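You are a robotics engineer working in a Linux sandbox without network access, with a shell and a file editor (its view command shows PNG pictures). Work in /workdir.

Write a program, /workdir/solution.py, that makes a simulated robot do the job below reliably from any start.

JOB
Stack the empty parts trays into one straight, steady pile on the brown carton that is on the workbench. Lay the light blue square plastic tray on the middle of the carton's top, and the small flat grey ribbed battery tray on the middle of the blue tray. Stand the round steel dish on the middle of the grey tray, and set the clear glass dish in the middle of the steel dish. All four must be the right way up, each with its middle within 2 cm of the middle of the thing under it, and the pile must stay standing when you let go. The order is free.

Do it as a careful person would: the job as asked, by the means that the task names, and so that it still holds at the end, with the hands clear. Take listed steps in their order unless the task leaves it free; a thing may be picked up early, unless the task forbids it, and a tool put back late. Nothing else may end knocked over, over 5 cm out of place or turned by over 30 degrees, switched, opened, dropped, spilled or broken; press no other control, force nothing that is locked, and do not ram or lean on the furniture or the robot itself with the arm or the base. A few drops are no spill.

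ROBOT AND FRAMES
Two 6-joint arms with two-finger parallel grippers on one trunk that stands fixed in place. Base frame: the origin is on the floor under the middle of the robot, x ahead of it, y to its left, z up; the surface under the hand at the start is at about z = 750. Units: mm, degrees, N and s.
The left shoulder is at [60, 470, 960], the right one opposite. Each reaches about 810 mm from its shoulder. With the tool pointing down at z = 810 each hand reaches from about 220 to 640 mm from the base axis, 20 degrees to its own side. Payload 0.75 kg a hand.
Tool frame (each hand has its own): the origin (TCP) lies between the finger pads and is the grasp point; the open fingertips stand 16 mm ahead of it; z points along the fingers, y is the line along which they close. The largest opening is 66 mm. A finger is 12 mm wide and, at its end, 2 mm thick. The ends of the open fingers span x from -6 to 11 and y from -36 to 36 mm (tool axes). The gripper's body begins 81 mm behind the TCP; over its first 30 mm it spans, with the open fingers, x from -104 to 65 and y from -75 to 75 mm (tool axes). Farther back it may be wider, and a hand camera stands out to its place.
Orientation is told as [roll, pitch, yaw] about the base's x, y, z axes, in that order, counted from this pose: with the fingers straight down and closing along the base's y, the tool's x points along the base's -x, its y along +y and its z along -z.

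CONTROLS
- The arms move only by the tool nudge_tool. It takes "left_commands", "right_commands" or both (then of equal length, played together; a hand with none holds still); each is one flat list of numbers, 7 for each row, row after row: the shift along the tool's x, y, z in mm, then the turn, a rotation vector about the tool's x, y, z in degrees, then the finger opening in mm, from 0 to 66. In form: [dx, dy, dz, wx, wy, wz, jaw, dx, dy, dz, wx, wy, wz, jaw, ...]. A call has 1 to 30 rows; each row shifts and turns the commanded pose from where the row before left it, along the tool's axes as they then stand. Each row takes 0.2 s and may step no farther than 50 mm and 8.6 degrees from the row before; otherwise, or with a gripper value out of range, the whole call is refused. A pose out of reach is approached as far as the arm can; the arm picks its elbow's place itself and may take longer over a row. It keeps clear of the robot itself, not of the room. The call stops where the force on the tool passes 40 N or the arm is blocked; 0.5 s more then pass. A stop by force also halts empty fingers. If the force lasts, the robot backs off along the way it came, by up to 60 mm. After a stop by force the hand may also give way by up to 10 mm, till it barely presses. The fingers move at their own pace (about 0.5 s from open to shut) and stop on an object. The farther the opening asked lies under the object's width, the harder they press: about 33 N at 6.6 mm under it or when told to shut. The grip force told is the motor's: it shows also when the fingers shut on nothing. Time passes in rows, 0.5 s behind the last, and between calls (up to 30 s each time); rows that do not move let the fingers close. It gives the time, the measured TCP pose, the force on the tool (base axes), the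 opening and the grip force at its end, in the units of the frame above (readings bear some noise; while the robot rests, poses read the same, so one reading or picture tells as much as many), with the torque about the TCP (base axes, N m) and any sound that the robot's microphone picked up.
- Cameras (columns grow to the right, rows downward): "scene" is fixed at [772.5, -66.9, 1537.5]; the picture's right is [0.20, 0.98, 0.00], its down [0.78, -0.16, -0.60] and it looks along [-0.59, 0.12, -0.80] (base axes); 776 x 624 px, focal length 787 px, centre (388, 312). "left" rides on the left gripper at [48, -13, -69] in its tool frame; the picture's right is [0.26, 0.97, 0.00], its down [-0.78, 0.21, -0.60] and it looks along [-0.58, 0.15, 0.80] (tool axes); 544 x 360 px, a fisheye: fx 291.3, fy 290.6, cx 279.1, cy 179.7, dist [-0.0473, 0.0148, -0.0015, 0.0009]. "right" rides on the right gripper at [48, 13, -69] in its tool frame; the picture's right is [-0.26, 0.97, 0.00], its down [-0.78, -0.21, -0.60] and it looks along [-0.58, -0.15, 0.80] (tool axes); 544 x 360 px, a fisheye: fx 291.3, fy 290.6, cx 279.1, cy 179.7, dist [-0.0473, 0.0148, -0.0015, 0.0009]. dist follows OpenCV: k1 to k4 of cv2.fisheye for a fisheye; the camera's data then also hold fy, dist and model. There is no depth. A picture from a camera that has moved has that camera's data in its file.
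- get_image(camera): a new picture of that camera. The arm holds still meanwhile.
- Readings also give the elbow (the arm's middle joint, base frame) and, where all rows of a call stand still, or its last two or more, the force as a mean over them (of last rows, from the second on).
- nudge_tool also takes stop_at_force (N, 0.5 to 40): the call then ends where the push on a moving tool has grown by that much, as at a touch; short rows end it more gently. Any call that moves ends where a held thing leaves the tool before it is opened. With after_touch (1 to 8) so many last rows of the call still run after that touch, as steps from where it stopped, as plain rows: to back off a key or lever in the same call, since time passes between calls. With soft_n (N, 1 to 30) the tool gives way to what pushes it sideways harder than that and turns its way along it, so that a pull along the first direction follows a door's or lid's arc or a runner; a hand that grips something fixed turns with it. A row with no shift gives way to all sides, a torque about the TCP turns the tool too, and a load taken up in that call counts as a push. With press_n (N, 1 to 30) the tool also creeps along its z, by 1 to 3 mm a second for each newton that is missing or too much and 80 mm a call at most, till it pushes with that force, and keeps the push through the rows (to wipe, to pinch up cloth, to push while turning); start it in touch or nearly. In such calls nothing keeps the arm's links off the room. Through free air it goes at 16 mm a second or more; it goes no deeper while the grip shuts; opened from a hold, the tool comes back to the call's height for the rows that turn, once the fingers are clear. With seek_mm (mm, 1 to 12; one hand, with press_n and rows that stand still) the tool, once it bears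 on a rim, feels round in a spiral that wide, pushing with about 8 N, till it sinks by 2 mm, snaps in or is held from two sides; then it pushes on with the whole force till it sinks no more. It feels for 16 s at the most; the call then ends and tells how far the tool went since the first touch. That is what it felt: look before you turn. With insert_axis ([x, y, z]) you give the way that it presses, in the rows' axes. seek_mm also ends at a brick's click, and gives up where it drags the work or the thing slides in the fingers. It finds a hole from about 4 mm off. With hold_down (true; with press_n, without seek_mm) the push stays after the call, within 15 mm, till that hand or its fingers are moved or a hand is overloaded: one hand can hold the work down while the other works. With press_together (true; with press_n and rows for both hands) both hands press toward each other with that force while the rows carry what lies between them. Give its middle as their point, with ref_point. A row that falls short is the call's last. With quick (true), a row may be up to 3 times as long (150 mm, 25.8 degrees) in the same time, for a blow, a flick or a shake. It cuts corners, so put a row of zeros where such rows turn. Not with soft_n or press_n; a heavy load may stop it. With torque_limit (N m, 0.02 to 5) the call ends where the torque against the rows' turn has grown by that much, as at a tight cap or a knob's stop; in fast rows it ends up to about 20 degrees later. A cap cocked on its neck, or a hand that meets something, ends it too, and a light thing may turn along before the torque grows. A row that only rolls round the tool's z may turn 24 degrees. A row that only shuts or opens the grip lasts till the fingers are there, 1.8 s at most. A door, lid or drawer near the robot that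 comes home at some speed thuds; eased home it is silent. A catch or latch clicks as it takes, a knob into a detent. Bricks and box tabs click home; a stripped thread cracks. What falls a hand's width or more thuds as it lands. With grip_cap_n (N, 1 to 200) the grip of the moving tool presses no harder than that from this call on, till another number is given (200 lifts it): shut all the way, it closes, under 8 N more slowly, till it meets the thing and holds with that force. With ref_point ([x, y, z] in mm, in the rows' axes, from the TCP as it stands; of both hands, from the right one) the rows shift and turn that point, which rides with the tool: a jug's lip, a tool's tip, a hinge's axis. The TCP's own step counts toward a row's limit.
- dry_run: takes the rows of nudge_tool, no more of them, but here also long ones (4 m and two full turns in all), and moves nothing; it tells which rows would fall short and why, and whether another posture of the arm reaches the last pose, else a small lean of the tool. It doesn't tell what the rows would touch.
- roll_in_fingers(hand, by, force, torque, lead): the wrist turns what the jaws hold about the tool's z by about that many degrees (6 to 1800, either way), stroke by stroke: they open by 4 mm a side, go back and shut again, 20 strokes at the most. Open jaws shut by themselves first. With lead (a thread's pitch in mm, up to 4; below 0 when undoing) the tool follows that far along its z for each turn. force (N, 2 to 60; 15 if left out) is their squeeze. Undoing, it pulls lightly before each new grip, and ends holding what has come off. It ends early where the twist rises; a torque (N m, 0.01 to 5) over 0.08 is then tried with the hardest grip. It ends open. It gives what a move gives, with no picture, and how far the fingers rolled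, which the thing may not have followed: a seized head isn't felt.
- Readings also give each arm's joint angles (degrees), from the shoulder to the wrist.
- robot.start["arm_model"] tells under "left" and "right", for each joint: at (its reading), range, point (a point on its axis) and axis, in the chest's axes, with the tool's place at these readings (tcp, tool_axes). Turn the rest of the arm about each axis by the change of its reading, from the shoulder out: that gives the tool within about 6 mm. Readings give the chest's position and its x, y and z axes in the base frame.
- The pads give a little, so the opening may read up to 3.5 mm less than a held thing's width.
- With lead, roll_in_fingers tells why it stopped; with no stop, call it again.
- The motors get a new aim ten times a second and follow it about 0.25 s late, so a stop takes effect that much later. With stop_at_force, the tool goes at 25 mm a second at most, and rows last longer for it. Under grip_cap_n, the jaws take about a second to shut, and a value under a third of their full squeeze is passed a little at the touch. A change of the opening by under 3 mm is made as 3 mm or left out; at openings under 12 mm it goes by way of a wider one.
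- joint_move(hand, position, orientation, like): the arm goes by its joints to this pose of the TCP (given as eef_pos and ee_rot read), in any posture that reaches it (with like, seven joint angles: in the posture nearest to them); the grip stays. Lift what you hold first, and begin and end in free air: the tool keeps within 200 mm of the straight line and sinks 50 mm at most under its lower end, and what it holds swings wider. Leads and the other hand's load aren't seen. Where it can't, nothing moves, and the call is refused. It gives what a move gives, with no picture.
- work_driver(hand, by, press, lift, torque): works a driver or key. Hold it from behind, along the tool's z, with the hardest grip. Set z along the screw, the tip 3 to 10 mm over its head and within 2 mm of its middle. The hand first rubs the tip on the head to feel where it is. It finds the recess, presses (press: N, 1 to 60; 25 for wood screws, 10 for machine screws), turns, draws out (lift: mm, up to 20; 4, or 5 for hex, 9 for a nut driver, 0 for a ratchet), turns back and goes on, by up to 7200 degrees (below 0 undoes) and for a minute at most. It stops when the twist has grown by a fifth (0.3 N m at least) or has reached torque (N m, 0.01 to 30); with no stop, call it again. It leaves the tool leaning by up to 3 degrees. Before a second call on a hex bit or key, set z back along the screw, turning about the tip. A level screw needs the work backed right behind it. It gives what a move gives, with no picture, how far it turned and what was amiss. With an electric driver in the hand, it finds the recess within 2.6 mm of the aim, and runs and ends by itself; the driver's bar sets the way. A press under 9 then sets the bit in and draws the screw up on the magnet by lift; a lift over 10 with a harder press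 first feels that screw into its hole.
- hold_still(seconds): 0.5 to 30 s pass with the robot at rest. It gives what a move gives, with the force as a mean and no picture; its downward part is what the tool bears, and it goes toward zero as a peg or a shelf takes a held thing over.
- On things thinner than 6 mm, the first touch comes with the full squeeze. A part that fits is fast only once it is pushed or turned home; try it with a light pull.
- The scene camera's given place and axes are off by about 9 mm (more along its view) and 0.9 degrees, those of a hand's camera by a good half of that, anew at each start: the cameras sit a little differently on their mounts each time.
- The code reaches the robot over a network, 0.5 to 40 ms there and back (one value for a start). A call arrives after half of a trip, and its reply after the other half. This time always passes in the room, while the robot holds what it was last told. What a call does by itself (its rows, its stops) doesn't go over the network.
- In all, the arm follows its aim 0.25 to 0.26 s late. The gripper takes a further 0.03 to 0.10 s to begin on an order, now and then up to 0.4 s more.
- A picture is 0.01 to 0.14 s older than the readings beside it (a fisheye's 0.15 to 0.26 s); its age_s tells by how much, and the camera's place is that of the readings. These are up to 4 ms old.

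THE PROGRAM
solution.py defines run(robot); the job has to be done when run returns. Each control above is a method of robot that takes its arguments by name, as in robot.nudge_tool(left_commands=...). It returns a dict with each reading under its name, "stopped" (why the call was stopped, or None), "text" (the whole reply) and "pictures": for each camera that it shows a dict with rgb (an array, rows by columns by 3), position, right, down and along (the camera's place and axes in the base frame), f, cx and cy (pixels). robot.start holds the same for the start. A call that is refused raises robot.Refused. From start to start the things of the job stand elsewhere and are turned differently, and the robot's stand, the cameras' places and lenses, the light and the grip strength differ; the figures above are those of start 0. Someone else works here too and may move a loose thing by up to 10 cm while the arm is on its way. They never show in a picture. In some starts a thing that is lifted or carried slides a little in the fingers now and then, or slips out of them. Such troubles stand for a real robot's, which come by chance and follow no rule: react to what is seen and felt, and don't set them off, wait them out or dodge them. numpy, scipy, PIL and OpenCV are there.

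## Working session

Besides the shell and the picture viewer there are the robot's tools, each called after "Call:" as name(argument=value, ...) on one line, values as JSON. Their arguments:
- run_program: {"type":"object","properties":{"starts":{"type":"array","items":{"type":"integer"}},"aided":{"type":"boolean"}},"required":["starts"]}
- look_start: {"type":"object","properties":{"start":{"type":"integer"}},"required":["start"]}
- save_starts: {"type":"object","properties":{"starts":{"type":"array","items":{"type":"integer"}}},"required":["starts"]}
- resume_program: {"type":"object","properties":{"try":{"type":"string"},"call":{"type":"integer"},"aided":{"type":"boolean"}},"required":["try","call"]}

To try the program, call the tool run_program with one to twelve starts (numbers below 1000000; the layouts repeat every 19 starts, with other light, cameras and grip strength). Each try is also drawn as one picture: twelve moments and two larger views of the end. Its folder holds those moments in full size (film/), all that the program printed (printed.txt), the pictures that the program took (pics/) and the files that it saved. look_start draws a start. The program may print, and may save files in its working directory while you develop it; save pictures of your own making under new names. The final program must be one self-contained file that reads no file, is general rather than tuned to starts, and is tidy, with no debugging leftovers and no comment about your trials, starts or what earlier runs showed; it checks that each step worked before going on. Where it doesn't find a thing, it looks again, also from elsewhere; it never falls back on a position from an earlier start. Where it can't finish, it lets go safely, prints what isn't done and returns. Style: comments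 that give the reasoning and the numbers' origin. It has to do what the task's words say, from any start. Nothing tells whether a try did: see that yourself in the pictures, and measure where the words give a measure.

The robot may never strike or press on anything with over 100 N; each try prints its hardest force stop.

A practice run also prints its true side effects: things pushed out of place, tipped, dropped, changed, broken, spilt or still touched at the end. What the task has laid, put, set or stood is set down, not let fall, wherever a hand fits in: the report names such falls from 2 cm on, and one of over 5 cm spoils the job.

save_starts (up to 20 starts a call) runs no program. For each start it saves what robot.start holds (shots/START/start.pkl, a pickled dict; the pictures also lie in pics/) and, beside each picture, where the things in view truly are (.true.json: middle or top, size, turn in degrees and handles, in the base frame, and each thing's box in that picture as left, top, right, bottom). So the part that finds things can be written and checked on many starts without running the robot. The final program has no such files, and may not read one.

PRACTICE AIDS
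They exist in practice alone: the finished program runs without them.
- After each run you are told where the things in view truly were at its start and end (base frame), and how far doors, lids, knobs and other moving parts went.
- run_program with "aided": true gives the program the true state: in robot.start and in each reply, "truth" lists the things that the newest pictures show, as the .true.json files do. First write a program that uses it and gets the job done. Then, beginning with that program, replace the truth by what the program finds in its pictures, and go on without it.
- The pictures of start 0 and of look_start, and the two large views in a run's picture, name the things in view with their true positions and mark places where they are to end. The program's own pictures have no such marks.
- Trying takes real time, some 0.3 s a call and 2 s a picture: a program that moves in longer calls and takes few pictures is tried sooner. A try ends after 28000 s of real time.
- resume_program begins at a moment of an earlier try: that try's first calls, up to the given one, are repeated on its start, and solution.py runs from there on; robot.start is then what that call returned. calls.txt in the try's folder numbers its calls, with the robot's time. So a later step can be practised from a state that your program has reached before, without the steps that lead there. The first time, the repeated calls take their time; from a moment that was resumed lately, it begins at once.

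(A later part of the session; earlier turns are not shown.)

Call:
run_program(starts=[212,269,250,272,243,282,281,290,284,262,277,285], aided=true)

```text
start 212: the program ran to its end; ended at 217 s after 158 calls; force stops 0; side effects: none; picture: runs/030_start212/film.png
truly, at the start (base frame, mm): board holder middle [550.0, 270.0, 797.0], turned 180.0 degrees; sensor board carton middle [523.0, 53.0, 775.0], turned 139.0 degrees; battery tray middle [527.0, -216.0, 754.0], turned 180.0 degrees; steel parts dish middle [407.0, -294.0, 763.0], turned -4.0 degrees; glass dish middle [403.0, 245.0, 766.0], turned -119.0 degrees; solder wire dispenser middle [636.0, -128.0, 758.0], turned 2.0 degrees; sensor board middle [720.0, -130.0, 756.0], turned -96.0 degrees; soldering iron cord middle [721.0, -338.0, 757.0]
truly, at the end (base frame, mm): board holder middle [523.0, 53.0, 807.0], turned 139.0 degrees; sensor board carton middle [523.0, 53.0, 775.0], turned 139.0 degrees; battery tray middle [525.0, 57.0, 813.0], turned -131.0 degrees; steel parts dish middle [528.0, 58.0, 830.0], turned 120.0 degrees; glass dish middle [528.0, 58.0, 848.0], turned 154.0 degrees; wire reel middle [550.0, 270.0, 770.0], turned 180.0 degrees; cartridge fuse middle [645.0, -500.0, 753.0], turned -11.0 degrees; cartridge fuse middle [645.0, -550.0, 753.0], turned -11.0 degrees
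truly, parts that move: fume extractor switch turns from -12 (shut) to 12 (open) degrees: -12 at the start, -12 to -12 on the way, -12 at the end; extractor rotor turns from 0 (shut) to 360 (open) degrees: 0 at the start, 0 to 0 on the way, 0 at the end; temperature knob turns from 0 (shut) to 240 (open) degrees: 0 at the start, 0 to 0 on the way, 0 at the end
Trouble: the grey tray is no longer under the hand.

start 269: the program ran to its end; ended at 265 s after 180 calls; force stops 0; side effects: none; picture: runs/030_start269/film.png
truly, at the start (base frame, mm): board holder middle [550.0, 270.0, 797.0], turned 180.0 degrees; sensor board carton middle [523.0, 53.0, 775.0], turned 139.0 degrees; battery tray middle [527.0, -216.0, 754.0], turned 180.0 degrees; steel parts dish middle [407.0, -294.0, 763.0], turned -4.0 degrees; glass dish middle [403.0, 245.0, 766.0], turned -119.0 degrees; solder wire dispenser middle [636.0, -128.0, 758.0], turned 2.0 degrees
truly, at the end (base frame, mm): board holder middle [522.0, 57.0, 807.0], turned 139.0 degrees; sensor board carton middle [523.0, 53.0, 775.0], turned 139.0 degrees; battery tray middle [525.0, 59.0, 813.0], turned -131.0 degrees; steel parts dish middle [527.0, 61.0, 830.0], turned 146.0 degrees; glass dish middle [527.0, 61.0, 848.0], turned 154.0 degrees; wire reel middle [550.0, 270.0, 770.0], turned -180.0 degrees; cartridge fuse middle [645.0, -500.0, 753.0], turned -11.0 degrees; cartridge fuse middle [645.0, -550.0, 753.0], turned -11.0 degrees
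truly, parts that move: fume extractor switch turns from -12 (shut) to 12 (open) degrees: -12 at the start, -12 to -12 on the way, -12 at the end; extractor rotor turns from 0 (shut) to 360 (open) degrees: 0 at the start, 0 to 0 on the way, 0 at the end; temperature knob turns from 0 (shut) to 240 (open) degrees: 0 at the start, 0 to 0 on the way, 0 at the end; soldering station switch turns from -12 (shut) to 12 (open) degrees: -12 at the start, -12 to -12 on the way, -12 at the end
Trouble: the steel dish is no longer under the hand.

start 250: the program ran to its end; ended at 218 s after 155 calls; force stops 0; side effects: none; picture: runs/030_start250/film.png
truly, at the start (base frame, mm): board holder middle [550.0, 270.0, 797.0], turned 180.0 degrees; sensor board carton middle [523.0, 53.0, 775.0], turned 139.0 degrees; battery tray middle [527.0, -216.0, 754.0], turned 180.0 degrees; steel parts dish middle [407.0, -294.0, 763.0], turned -4.0 degrees; glass dish middle [403.0, 245.0, 766.0], turned -119.0 degrees; solder wire dispenser middle [636.0, -128.0, 758.0], turned 2.0 degrees
truly, at the end (base frame, mm): board holder middle [523.0, 57.0, 807.0], turned 139.0 degrees; sensor board carton middle [523.0, 53.0, 775.0], turned 139.0 degrees; battery tray middle [522.0, 58.0, 813.0], turned -131.0 degrees; steel parts dish middle [524.0, 60.0, 830.0], turned 119.0 degrees; glass dish middle [524.0, 60.0, 848.0], turned 151.0 degrees; wire reel middle [550.0, 270.0, 770.0], turned -180.0 degrees; cartridge fuse middle [645.0, -500.0, 753.0], turned -11.0 degrees; cartridge fuse middle [645.0, -550.0, 753.0], turned -11.0 degrees
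truly, parts that move: fume extractor switch turns from -12 (shut) to 12 (open) degrees: -12 at the start, -12 to -12 on the way, -12 at the end; extractor rotor turns from 0 (shut) to 360 (open) degrees: 0 at the start, 0 to 0 on the way, 0 at the end; temperature knob turns from 0 (shut) to 240 (open) degrees: 0 at the start, 0 to 0 on the way, 0 at the end

start 272: the program ran to its end; ended at 972 s after 500 calls; force stops 0; side effects: none; picture: runs/030_start272/film.png
truly, at the start (base frame, mm): board holder middle [500.0, 320.0, 797.0], turned -180.0 degrees; sensor board carton middle [416.0, 77.0, 775.0], turned -131.0 degrees; battery tray middle [514.0, -69.0, 754.0], turned -180.0 degrees; steel parts dish middle [424.0, -283.0, 763.0], turned -79.0 degrees; glass dish middle [378.0, 317.0, 766.0], turned -110.0 degrees; solder wire dispenser middle [586.0, -77.0, 758.0], turned 2.0 degrees
truly, at the end (base frame, mm): board holder middle [419.0, 86.0, 807.0], turned 138.0 degrees; sensor board carton middle [416.0, 77.0, 775.0], turned -131.0 degrees; battery tray middle [514.0, -69.0, 754.0], turned -180.0 degrees; steel parts dish middle [424.0, -283.0, 763.0], turned -79.0 degrees; glass dish middle [378.0, 317.0, 766.0], turned -110.0 degrees; cartridge fuse middle [595.0, -450.0, 753.0], turned -11.0 degrees; cartridge fuse middle [595.0, -500.0, 753.0], turned -11.0 degrees; leather desk pad middle [475.0, -688.0, 751.0], turned -179.0 degrees; usb stick middle [639.0, -541.0, 754.0], turned -110.0 degrees; soldering iron cord middle [671.0, -288.0, 757.0]; rechargeable battery middle [700.0, -390.0, 757.0], turned -180.0 degrees
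truly, parts that move: fume extractor switch turns from -12 (shut) to 12 (open) degrees: -12 at the start, -12 to -12 on the way, -12 at the end; extractor rotor turns from 0 (shut) to 360 (open) degrees: 0 at the start, 0 to 0 on the way, 0 at the end; ribbon cable turns from 0 (shut) to 80 (open) degrees: 0 at the start, 0 to 0 on the way, -0 at the end; ribbon cable turns from 0 (shut) to 80 (open) degrees: -0 at the start, -0 to -0 on the way, -0 at the end; ribbon cable turns from 0 (shut) to 80 (open) degrees: 0 at the start, 0 to 0 on the way, 0 at the end; ribbon cable turns from 0 (shut) to 80 (open) degrees: 0 at the start, 0 to 0 on the way, 0 at the end; soldering station switch turns from -12 (shut) to 12 (open) degrees: -12 at the start, -12 to -12 on the way, -12 at the end; temperature knob turns from 0 (shut) to 240 (open) degrees: 0 at the start, 0 to 0 on the way, 0 at the end
Trouble: the blue tray does not sit well on the carton.
Trouble: the pile cannot be checked, as the carton is not seen.
Trouble: the carton is nowhere to be seen.
Trouble: the carton is nowhere to be seen.
Trouble: the carton is nowhere to be seen.
Trouble: the carton is nowhere to be seen.
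Trouble: the carton is nowhere to be seen.
Trouble: the carton is nowhere to be seen.
Trouble: the carton is nowhere to be seen.
Trouble: the carton is nowhere to be seen.
Not done: the blue tray is not on the middle of the carton.
Not done: the grey tray is not on the middle of the blue tray.
Not done: the steel dish is not on the middle of the grey tray.
Not done: the glass dish is not on the middle of the steel dish.

start 243: the program ran to its end; ended at 212 s after 157 calls; force stops 0; side effects: none; picture: runs/030_start243/film.png
truly, at the start (base frame, mm): board holder middle [450.0, 270.0, 797.0], turned 180.0 degrees; sensor board carton middle [459.0, 101.0, 775.0], turned 4.0 degrees; battery tray middle [437.0, -40.0, 754.0], turned 180.0 degrees; steel parts dish middle [458.0, -314.0, 763.0], turned -177.0 degrees; glass dish middle [307.0, 183.0, 766.0], turned -128.0 degrees; wire reel middle [450.0, 270.0, 770.0], turned 180.0 degrees; cross screwdriver middle [640.0, 185.0, 765.0], turned -175.0 degrees; solder wire dispenser middle [536.0, -128.0, 758.0], turned 2.0 degrees; controller board middle [620.0, 0.0, 758.0], turned -83.0 degrees; antistatic brush middle [722.0, 110.0, 756.0], turned -172.0 degrees; sensor board middle [620.0, -130.0, 756.0], turned -96.0 degrees; magnifying glass middle [620.0, 500.0, 759.0], turned -160.0 degrees
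truly, at the end (base frame, mm): board holder middle [459.0, 101.0, 807.0], turned 94.0 degrees; sensor board carton middle [459.0, 101.0, 775.0], turned 4.0 degrees; battery tray middle [453.0, 101.0, 813.0], turned -177.0 degrees; steel parts dish middle [449.0, 96.0, 830.0], turned -72.0 degrees; glass dish middle [449.0, 97.0, 848.0], turned 171.0 degrees; wire reel middle [450.0, 270.0, 770.0], turned -180.0 degrees; cartridge fuse middle [545.0, -500.0, 753.0], turned -11.0 degrees; cartridge fuse middle [545.0, -550.0, 753.0], turned -11.0 degrees; magnifying glass middle [620.0, 500.0, 759.0], turned -160.0 degrees; soldering iron cord middle [621.0, -338.0, 757.0]; solder wire dispenser middle [536.0, -128.0, 758.0], turned 2.0 degrees; usb stick middle [588.0, -591.0, 754.0], turned -110.0 degrees; rechargeable battery middle [650.0, -440.0, 757.0], turned 180.0 degrees; leather desk pad middle [424.0, -738.0, 751.0], turned -179.0 degrees; rechargeable battery middle [630.0, -630.0, 757.0], turned 180.0 degrees; rechargeable battery middle [650.0, -600.0, 757.0], turned 180.0 degrees
truly, parts that move: fume extractor switch turns from -12 (shut) to 12 (open) degrees: -12 at the start, -12 to -12 on the way, -12 at the end; extractor rotor turns from 0 (shut) to 360 (open) degrees: 0 at the start, 0 to 0 on the way, 0 at the end; temperature knob turns from 0 (shut) to 240 (open) degrees: 0 at the start, 0 to 0 on the way, 0 at the end

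start 282: the program ran to its end; ended at 211 s after 150 calls; force stops 0; side effects: none; picture: runs/030_start282/film.png
truly, at the start (base frame, mm): board holder middle [450.0, 270.0, 797.0], turned 180.0 degrees; sensor board carton middle [446.0, 24.0, 775.0], turned 105.0 degrees; battery tray middle [446.0, -147.0, 754.0], turned 180.0 degrees; steel parts dish middle [417.0, -275.0, 763.0], turned 124.0 degrees; glass dish middle [293.0, 109.0, 766.0], turned -81.0 degrees; wire reel middle [450.0, 270.0, 770.0], turned 180.0 degrees; solder wire dispenser middle [536.0, -128.0, 758.0], turned 2.0 degrees; sensor board middle [620.0, -130.0, 756.0], turned -96.0 degrees; cross screwdriver middle [640.0, 185.0, 765.0], turned -175.0 degrees; controller board middle [620.0, 0.0, 758.0], turned -83.0 degrees; soldering iron cord middle [621.0, -338.0, 757.0]; soldering iron middle [727.0, -240.0, 794.0], turned -90.0 degrees; fume extractor switch middle [753.0, -163.0, 883.0], turned to -12.0 degrees (shut -12.0, open 12.0); antistatic brush middle [722.0, 110.0, 756.0], turned -172.0 degrees; extractor rotor middle [778.0, -120.0, 815.0], turned to 0.0 degrees (shut 0.0, open 360.0); fume extractor middle [785.0, -120.0, 824.0], turned -90.0 degrees
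truly, at the end (base frame, mm): board holder middle [447.0, 22.0, 807.0], turned 105.0 degrees; sensor board carton middle [446.0, 24.0, 775.0], turned 105.0 degrees; battery tray middle [445.0, 23.0, 813.0], turned -164.0 degrees; steel parts dish middle [447.0, 27.0, 830.0], turned -163.0 degrees; glass dish middle [447.0, 27.0, 848.0], turned -150.0 degrees; wire reel middle [450.0, 270.0, 770.0], turned 180.0 degrees; cartridge fuse middle [545.0, -500.0, 753.0], turned -11.0 degrees; cartridge fuse middle [545.0, -550.0, 753.0], turned -11.0 degrees; magnifying glass middle [620.0, 500.0, 759.0], turned -160.0 degrees; soldering iron cord middle [621.0, -338.0, 757.0]; usb stick middle [588.0, -591.0, 754.0], turned -110.0 degrees; solder wire dispenser middle [536.0, -128.0, 758.0], turned 2.0 degrees; rechargeable battery middle [650.0, -440.0, 757.0], turned 180.0 degrees; leather desk pad middle [424.0, -738.0, 751.0], turned -179.0 degrees; rechargeable battery middle [630.0, -630.0, 757.0], turned 180.0 degrees; rechargeable battery middle [650.0, -600.0, 757.0], turned 180.0 degrees
truly, parts that move: fume extractor switch turns from -12 (shut) to 12 (open) degrees: -12 at the start, -12 to -12 on the way, -12 at the end; extractor rotor turns from 0 (shut) to 360 (open) degrees: 0 at the start, 0 to 0 on the way, 0 at the end; temperature knob turns from 0 (shut) to 240 (open) degrees: 0 at the start, 0 to 0 on the way, 0 at the end
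Trouble: the grey tray is no longer under the hand.

start 281: the program ran to its end; ended at 205 s after 146 calls; force stops 0; side effects: none; picture: runs/030_start281/film.png
truly, at the start (base frame, mm): board holder middle [450.0, 270.0, 797.0], turned 180.0 degrees; sensor board carton middle [459.0, 101.0, 775.0], turned 4.0 degrees; battery tray middle [437.0, -40.0, 754.0], turned 180.0 degrees; steel parts dish middle [458.0, -314.0, 763.0], turned -177.0 degrees; glass dish middle [307.0, 183.0, 766.0], turned -128.0 degrees; solder wire dispenser middle [536.0, -128.0, 758.0], turned 2.0 degrees; wire reel middle [450.0, 270.0, 770.0], turned 180.0 degrees; sensor board middle [620.0, -130.0, 756.0], turned -96.0 degrees; soldering iron cord middle [621.0, -338.0, 757.0]; soldering iron middle [727.0, -240.0, 794.0], turned -90.0 degrees; controller board middle [620.0, 0.0, 758.0], turned -83.0 degrees; cross screwdriver middle [640.0, 185.0, 765.0], turned -175.0 degrees; fume extractor switch middle [753.0, -163.0, 883.0], turned to -12.0 degrees (shut -12.0, open 12.0); extractor rotor middle [778.0, -120.0, 815.0], turned to 0.0 degrees (shut 0.0, open 360.0); cartridge fuse middle [545.0, -500.0, 753.0], turned -11.0 degrees; fume extractor middle [785.0, -120.0, 824.0], turned -90.0 degrees
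truly, at the end (base frame, mm): board holder middle [459.0, 101.0, 807.0], turned 139.0 degrees; sensor board carton middle [459.0, 101.0, 775.0], turned 4.0 degrees; battery tray middle [459.0, 100.0, 813.0], turned -130.0 degrees; steel parts dish middle [461.0, 101.0, 830.0], turned -57.0 degrees; glass dish middle [461.0, 101.0, 848.0], turned 172.0 degrees; wire reel middle [450.0, 270.0, 770.0], turned 180.0 degrees; cartridge fuse middle [545.0, -500.0, 753.0], turned -11.0 degrees; cartridge fuse middle [545.0, -550.0, 753.0], turned -11.0 degrees; magnifying glass middle [620.0, 500.0, 759.0], turned -160.0 degrees; soldering iron cord middle [621.0, -338.0, 757.0]; usb stick middle [588.0, -591.0, 754.0], turned -110.0 degrees; solder wire dispenser middle [536.0, -128.0, 758.0], turned 2.0 degrees; rechargeable battery middle [650.0, -440.0, 757.0], turned 180.0 degrees; leather desk pad middle [424.0, -738.0, 751.0], turned -179.0 degrees; rechargeable battery middle [630.0, -630.0, 757.0], turned 180.0 degrees; rechargeable battery middle [650.0, -600.0, 757.0], turned 180.0 degrees
truly, parts that move: fume extractor switch turns from -12 (shut) to 12 (open) degrees: -12 at the start, -12 to -12 on the way, -12 at the end; extractor rotor turns from 0 (shut) to 360 (open) degrees: 0 at the start, 0 to 0 on the way, 0 at the end; temperature knob turns from 0 (shut) to 240 (open) degrees: 0 at the start, 0 to 0 on the way, 0 at the end
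Trouble: the grey tray is no longer under the hand.

start 290: the program ran to its end; ended at 192 s after 139 calls; force stops 0; side effects: none; picture: runs/030_start290/film.png
truly, at the start (base frame, mm): board holder middle [500.0, 220.0, 797.0], turned -180.0 degrees; sensor board carton middle [510.0, 65.0, 775.0], turned 5.0 degrees; battery tray middle [526.0, -162.0, 754.0], turned -180.0 degrees; steel parts dish middle [439.0, -372.0, 763.0], turned -169.0 degrees; glass dish middle [330.0, 103.0, 766.0], turned -79.0 degrees; wire reel middle [500.0, 220.0, 770.0], turned 180.0 degrees; solder wire dispenser middle [586.0, -177.0, 758.0], turned 2.0 degrees; cross screwdriver middle [690.0, 135.0, 765.0], turned -175.0 degrees; sensor board middle [670.0, -180.0, 756.0], turned -96.0 degrees; controller board middle [670.0, -50.0, 758.0], turned -83.0 degrees; soldering iron cord middle [671.0, -388.0, 757.0]; magnifying glass middle [670.0, 450.0, 759.0], turned -160.0 degrees; fume extractor switch middle [803.0, -213.0, 883.0], turned to -12.0 degrees (shut -12.0, open 12.0); soldering iron middle [778.0, -289.0, 794.0], turned -90.0 degrees; antistatic brush middle [772.0, 60.0, 756.0], turned -172.0 degrees
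truly, at the end (base frame, mm): board holder middle [512.0, 65.0, 807.0], turned 140.0 degrees; sensor board carton middle [510.0, 65.0, 775.0], turned 5.0 degrees; battery tray middle [512.0, 64.0, 813.0], turned -130.0 degrees; steel parts dish middle [514.0, 65.0, 830.0], turned -27.0 degrees; glass dish middle [514.0, 65.0, 848.0], turned -135.0 degrees; wire reel middle [500.0, 220.0, 770.0], turned -180.0 degrees; cartridge fuse middle [595.0, -550.0, 753.0], turned -11.0 degrees; magnifying glass middle [670.0, 450.0, 759.0], turned -160.0 degrees; solder wire dispenser middle [586.0, -177.0, 758.0], turned 2.0 degrees; cartridge fuse middle [595.0, -600.0, 753.0], turned -11.0 degrees; soldering iron cord middle [671.0, -388.0, 757.0]
truly, parts that move: fume extractor switch turns from -12 (shut) to 12 (open) degrees: -12 at the start, -12 to -12 on the way, -12 at the end; extractor rotor turns from 0 (shut) to 360 (open) degrees: 0 at the start, 0 to 0 on the way, 0 at the end; temperature knob turns from 0 (shut) to 240 (open) degrees: 0 at the start, 0 to 0 on the way, 0 at the end

start 284: the program ran to its end; ended at 195 s after 138 calls; force stops 0; side effects: none; picture: runs/030_start284/film.png
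truly, at the start (base frame, mm): board holder middle [500.0, 320.0, 797.0], turned 180.0 degrees; sensor board carton middle [444.0, 76.0, 775.0], turned 89.0 degrees; battery tray middle [412.0, -94.0, 754.0], turned 180.0 degrees; steel parts dish middle [448.0, -278.0, 763.0], turned -87.0 degrees; glass dish middle [374.0, 256.0, 766.0], turned -60.0 degrees; solder wire dispenser middle [586.0, -78.0, 758.0], turned 2.0 degrees; wire reel middle [500.0, 320.0, 770.0], turned 180.0 degrees; sensor board middle [670.0, -80.0, 756.0], turned -96.0 degrees; controller board middle [670.0, 50.0, 758.0], turned -83.0 degrees; soldering iron cord middle [671.0, -288.0, 757.0]
truly, at the end (base frame, mm): board holder middle [445.0, 76.0, 807.0], turned 135.0 degrees; sensor board carton middle [444.0, 76.0, 775.0], turned 89.0 degrees; battery tray middle [444.0, 75.0, 813.0], turned -135.0 degrees; steel parts dish middle [445.0, 77.0, 830.0], turned 16.0 degrees; glass dish middle [445.0, 77.0, 848.0], turned -118.0 degrees; cartridge fuse middle [595.0, -450.0, 753.0], turned -11.0 degrees; cartridge fuse middle [595.0, -500.0, 753.0], turned -11.0 degrees; leather desk pad middle [474.0, -688.0, 751.0], turned -179.0 degrees; usb stick middle [639.0, -541.0, 754.0], turned -110.0 degrees; soldering iron cord middle [671.0, -288.0, 757.0]; rechargeable battery middle [700.0, -390.0, 757.0], turned 180.0 degrees
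truly, parts that move: fume extractor switch turns from -12 (shut) to 12 (open) degrees: -12 at the start, -12 to -12 on the way, -12 at the end; extractor rotor turns from 0 (shut) to 360 (open) degrees: 0 at the start, 0 to 0 on the way, 0 at the end; temperature knob turns from 0 (shut) to 240 (open) degrees: 0 at the start, 0 to 0 on the way, 0 at the end

start 262: the program ran to its end; ended at 184 s after 131 calls; force stops 0; side effects: none; picture: runs/030_start262/film.png
truly, at the start (base frame, mm): board holder middle [450.0, 270.0, 797.0], turned 180.0 degrees; sensor board carton middle [459.0, 101.0, 775.0], turned 4.0 degrees; battery tray middle [437.0, -40.0, 754.0], turned 180.0 degrees; steel parts dish middle [458.0, -314.0, 763.0], turned -177.0 degrees; glass dish middle [307.0, 183.0, 766.0], turned -128.0 degrees; solder wire dispenser middle [536.0, -128.0, 758.0], turned 2.0 degrees; wire reel middle [450.0, 270.0, 770.0], turned 180.0 degrees; sensor board middle [620.0, -130.0, 756.0], turned -96.0 degrees; soldering iron cord middle [621.0, -338.0, 757.0]; fume extractor switch middle [753.0, -163.0, 883.0], turned to -12.0 degrees (shut -12.0, open 12.0); controller board middle [620.0, 0.0, 758.0], turned -83.0 degrees; soldering iron middle [727.0, -240.0, 794.0], turned -90.0 degrees; cross screwdriver middle [640.0, 185.0, 765.0], turned -175.0 degrees; cartridge fuse middle [545.0, -500.0, 753.0], turned -11.0 degrees; extractor rotor middle [778.0, -120.0, 815.0], turned to 0.0 degrees (shut 0.0, open 360.0); fume extractor middle [785.0, -120.0, 824.0], turned -90.0 degrees
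truly, at the end (base frame, mm): board holder middle [460.0, 101.0, 807.0], turned 94.0 degrees; sensor board carton middle [459.0, 101.0, 775.0], turned 4.0 degrees; battery tray middle [458.0, 101.0, 813.0], turned -177.0 degrees; steel parts dish middle [460.0, 98.0, 830.0], turned -68.0 degrees; glass dish middle [460.0, 98.0, 848.0], turned 172.0 degrees; wire reel middle [450.0, 270.0, 770.0], turned 180.0 degrees; cartridge fuse middle [545.0, -500.0, 753.0], turned -11.0 degrees; cartridge fuse middle [545.0, -550.0, 753.0], turned -11.0 degrees; magnifying glass middle [620.0, 500.0, 759.0], turned -160.0 degrees; soldering iron cord middle [621.0, -338.0, 757.0]; solder wire dispenser middle [536.0, -128.0, 758.0], turned 2.0 degrees; usb stick middle [588.0, -591.0, 754.0], turned -110.0 degrees; rechargeable battery middle [650.0, -440.0, 757.0], turned 180.0 degrees; leather desk pad middle [424.0, -738.0, 751.0], turned -179.0 degrees; rechargeable battery middle [630.0, -630.0, 757.0], turned 180.0 degrees; rechargeable battery middle [650.0, -600.0, 757.0], turned 180.0 degrees
truly, parts that move: fume extractor switch turns from -12 (shut) to 12 (open) degrees: -12 at the start, -12 to -12 on the way, -12 at the end; extractor rotor turns from 0 (shut) to 360 (open) degrees: 0 at the start, 0 to 0 on the way, 0 at the end; temperature knob turns from 0 (shut) to 240 (open) degrees: 0 at the start, 0 to 0 on the way, 0 at the end

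start 277: the program ran to its end; ended at 204 s after 133 calls; force stops 0; side effects: none; picture: runs/030_start277/film.png
truly, at the start (base frame, mm): board holder middle [400.0, 270.0, 797.0], turned 180.0 degrees; sensor board carton middle [297.0, 49.0, 775.0], turned -85.0 degrees; battery tray middle [409.0, -235.0, 754.0], turned 180.0 degrees; steel parts dish middle [305.0, -267.0, 763.0], turned -76.0 degrees; glass dish middle [283.0, 185.0, 766.0], turned -99.0 degrees; wire reel middle [400.0, 270.0, 770.0], turned 180.0 degrees; solder wire dispenser middle [486.0, -128.0, 758.0], turned 2.0 degrees; cross screwdriver middle [590.0, 185.0, 765.0], turned -175.0 degrees; controller board middle [570.0, 0.0, 758.0], turned -83.0 degrees; sensor board middle [570.0, -130.0, 756.0], turned -96.0 degrees; antistatic brush middle [672.0, 110.0, 756.0], turned -172.0 degrees; fume extractor switch middle [703.0, -163.0, 883.0], turned to -12.0 degrees (shut -12.0, open 12.0); soldering iron cord middle [571.0, -338.0, 757.0]; soldering iron middle [677.0, -240.0, 794.0], turned -90.0 degrees; magnifying glass middle [570.0, 500.0, 759.0], turned -160.0 degrees; extractor rotor middle [728.0, -120.0, 815.0], turned to 0.0 degrees (shut 0.0, open 360.0)
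truly, at the end (base frame, mm): board holder middle [299.0, 48.0, 807.0], turned -175.0 degrees; sensor board carton middle [297.0, 49.0, 775.0], turned -85.0 degrees; battery tray middle [301.0, 46.0, 813.0], turned -85.0 degrees; steel parts dish middle [299.0, 48.0, 830.0], turned 29.0 degrees; glass dish middle [299.0, 48.0, 848.0], turned -2.0 degrees; cartridge fuse middle [495.0, -500.0, 753.0], turned -11.0 degrees; cartridge fuse middle [495.0, -550.0, 753.0], turned -11.0 degrees; soldering iron cord middle [571.0, -338.0, 757.0]; rechargeable battery middle [600.0, -440.0, 757.0], turned 180.0 degrees; solder wire dispenser middle [486.0, -128.0, 758.0], turned 2.0 degrees; usb stick middle [538.0, -591.0, 754.0], turned -110.0 degrees; leather desk pad middle [374.0, -738.0, 751.0], turned -179.0 degrees; rechargeable battery middle [600.0, -600.0, 757.0], turned 180.0 degrees; rechargeable battery middle [580.0, -630.0, 757.0], turned 180.0 degrees; soldering iron middle [677.0, -240.0, 794.0], turned -90.0 degrees; sensor board middle [570.0, -130.0, 756.0], turned -96.0 degrees
truly, parts that move: fume extractor switch turns from -12 (shut) to 12 (open) degrees: -12 at the start, -12 to -12 on the way, -12 at the end; extractor rotor turns from 0 (shut) to 360 (open) degrees: 0 at the start, 0 to 0 on the way, 0 at the end; temperature knob turns from 0 (shut) to 240 (open) degrees: 0 at the start, 0 to 0 on the way, 0 at the end

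start 285: the program ran to its end; ended at 192 s after 141 calls; force stops 0; side effects: none; picture: runs/030_start285/film.png
truly, at the start (base frame, mm): board holder middle [400.0, 270.0, 797.0], turned 180.0 degrees; sensor board carton middle [420.0, 50.0, 775.0], turned 180.0 degrees; battery tray middle [298.0, -72.0, 754.0], turned 180.0 degrees; steel parts dish middle [381.0, -229.0, 763.0], turned 95.0 degrees; glass dish middle [296.0, 124.0, 766.0], turned 165.0 degrees; wire reel middle [400.0, 270.0, 770.0], turned 180.0 degrees; solder wire dispenser middle [486.0, -128.0, 758.0], turned 2.0 degrees; sensor board middle [570.0, -130.0, 756.0], turned -96.0 degrees; cross screwdriver middle [590.0, 185.0, 765.0], turned -175.0 degrees; controller board middle [570.0, 0.0, 758.0], turned -83.0 degrees; magnifying glass middle [570.0, 500.0, 759.0], turned -160.0 degrees; fume extractor switch middle [703.0, -163.0, 883.0], turned to -12.0 degrees (shut -12.0, open 12.0); antistatic brush middle [672.0, 110.0, 756.0], turned -172.0 degrees; soldering iron middle [677.0, -240.0, 794.0], turned -90.0 degrees; soldering iron cord middle [571.0, -338.0, 757.0]; extractor rotor middle [728.0, -120.0, 815.0], turned to 0.0 degrees (shut 0.0, open 360.0)
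truly, at the end (base frame, mm): board holder middle [423.0, 50.0, 807.0], turned 135.0 degrees; sensor board carton middle [420.0, 50.0, 775.0], turned 180.0 degrees; battery tray middle [421.0, 50.0, 813.0], turned -135.0 degrees; steel parts dish middle [420.0, 52.0, 830.0], turned 146.0 degrees; glass dish middle [420.0, 52.0, 848.0], turned 92.0 degrees; wire reel middle [400.0, 270.0, 770.0], turned 180.0 degrees; cartridge fuse middle [495.0, -500.0, 753.0], turned -11.0 degrees; cartridge fuse middle [495.0, -550.0, 753.0], turned -11.0 degrees; soldering iron cord middle [571.0, -338.0, 757.0]; rechargeable battery middle [600.0, -440.0, 757.0], turned 180.0 degrees; usb stick middle [538.0, -591.0, 754.0], turned -110.0 degrees; solder wire dispenser middle [486.0, -128.0, 758.0], turned 2.0 degrees; leather desk pad middle [374.0, -738.0, 751.0], turned -179.0 degrees; rechargeable battery middle [600.0, -600.0, 757.0], turned 180.0 degrees; cross screwdriver middle [590.0, 185.0, 765.0], turned -175.0 degrees; rechargeable battery middle [580.0, -630.0, 757.0], turned 180.0 degrees
truly, parts that move: fume extractor switch turns from -12 (shut) to 12 (open) degrees: -12 at the start, -12 to -12 on the way, -12 at the end; extractor rotor turns from 0 (shut) to 360 (open) degrees: 0 at the start, 0 to 0 on the way, 0 at the end
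Trouble: the steel dish is no longer under the hand.
```

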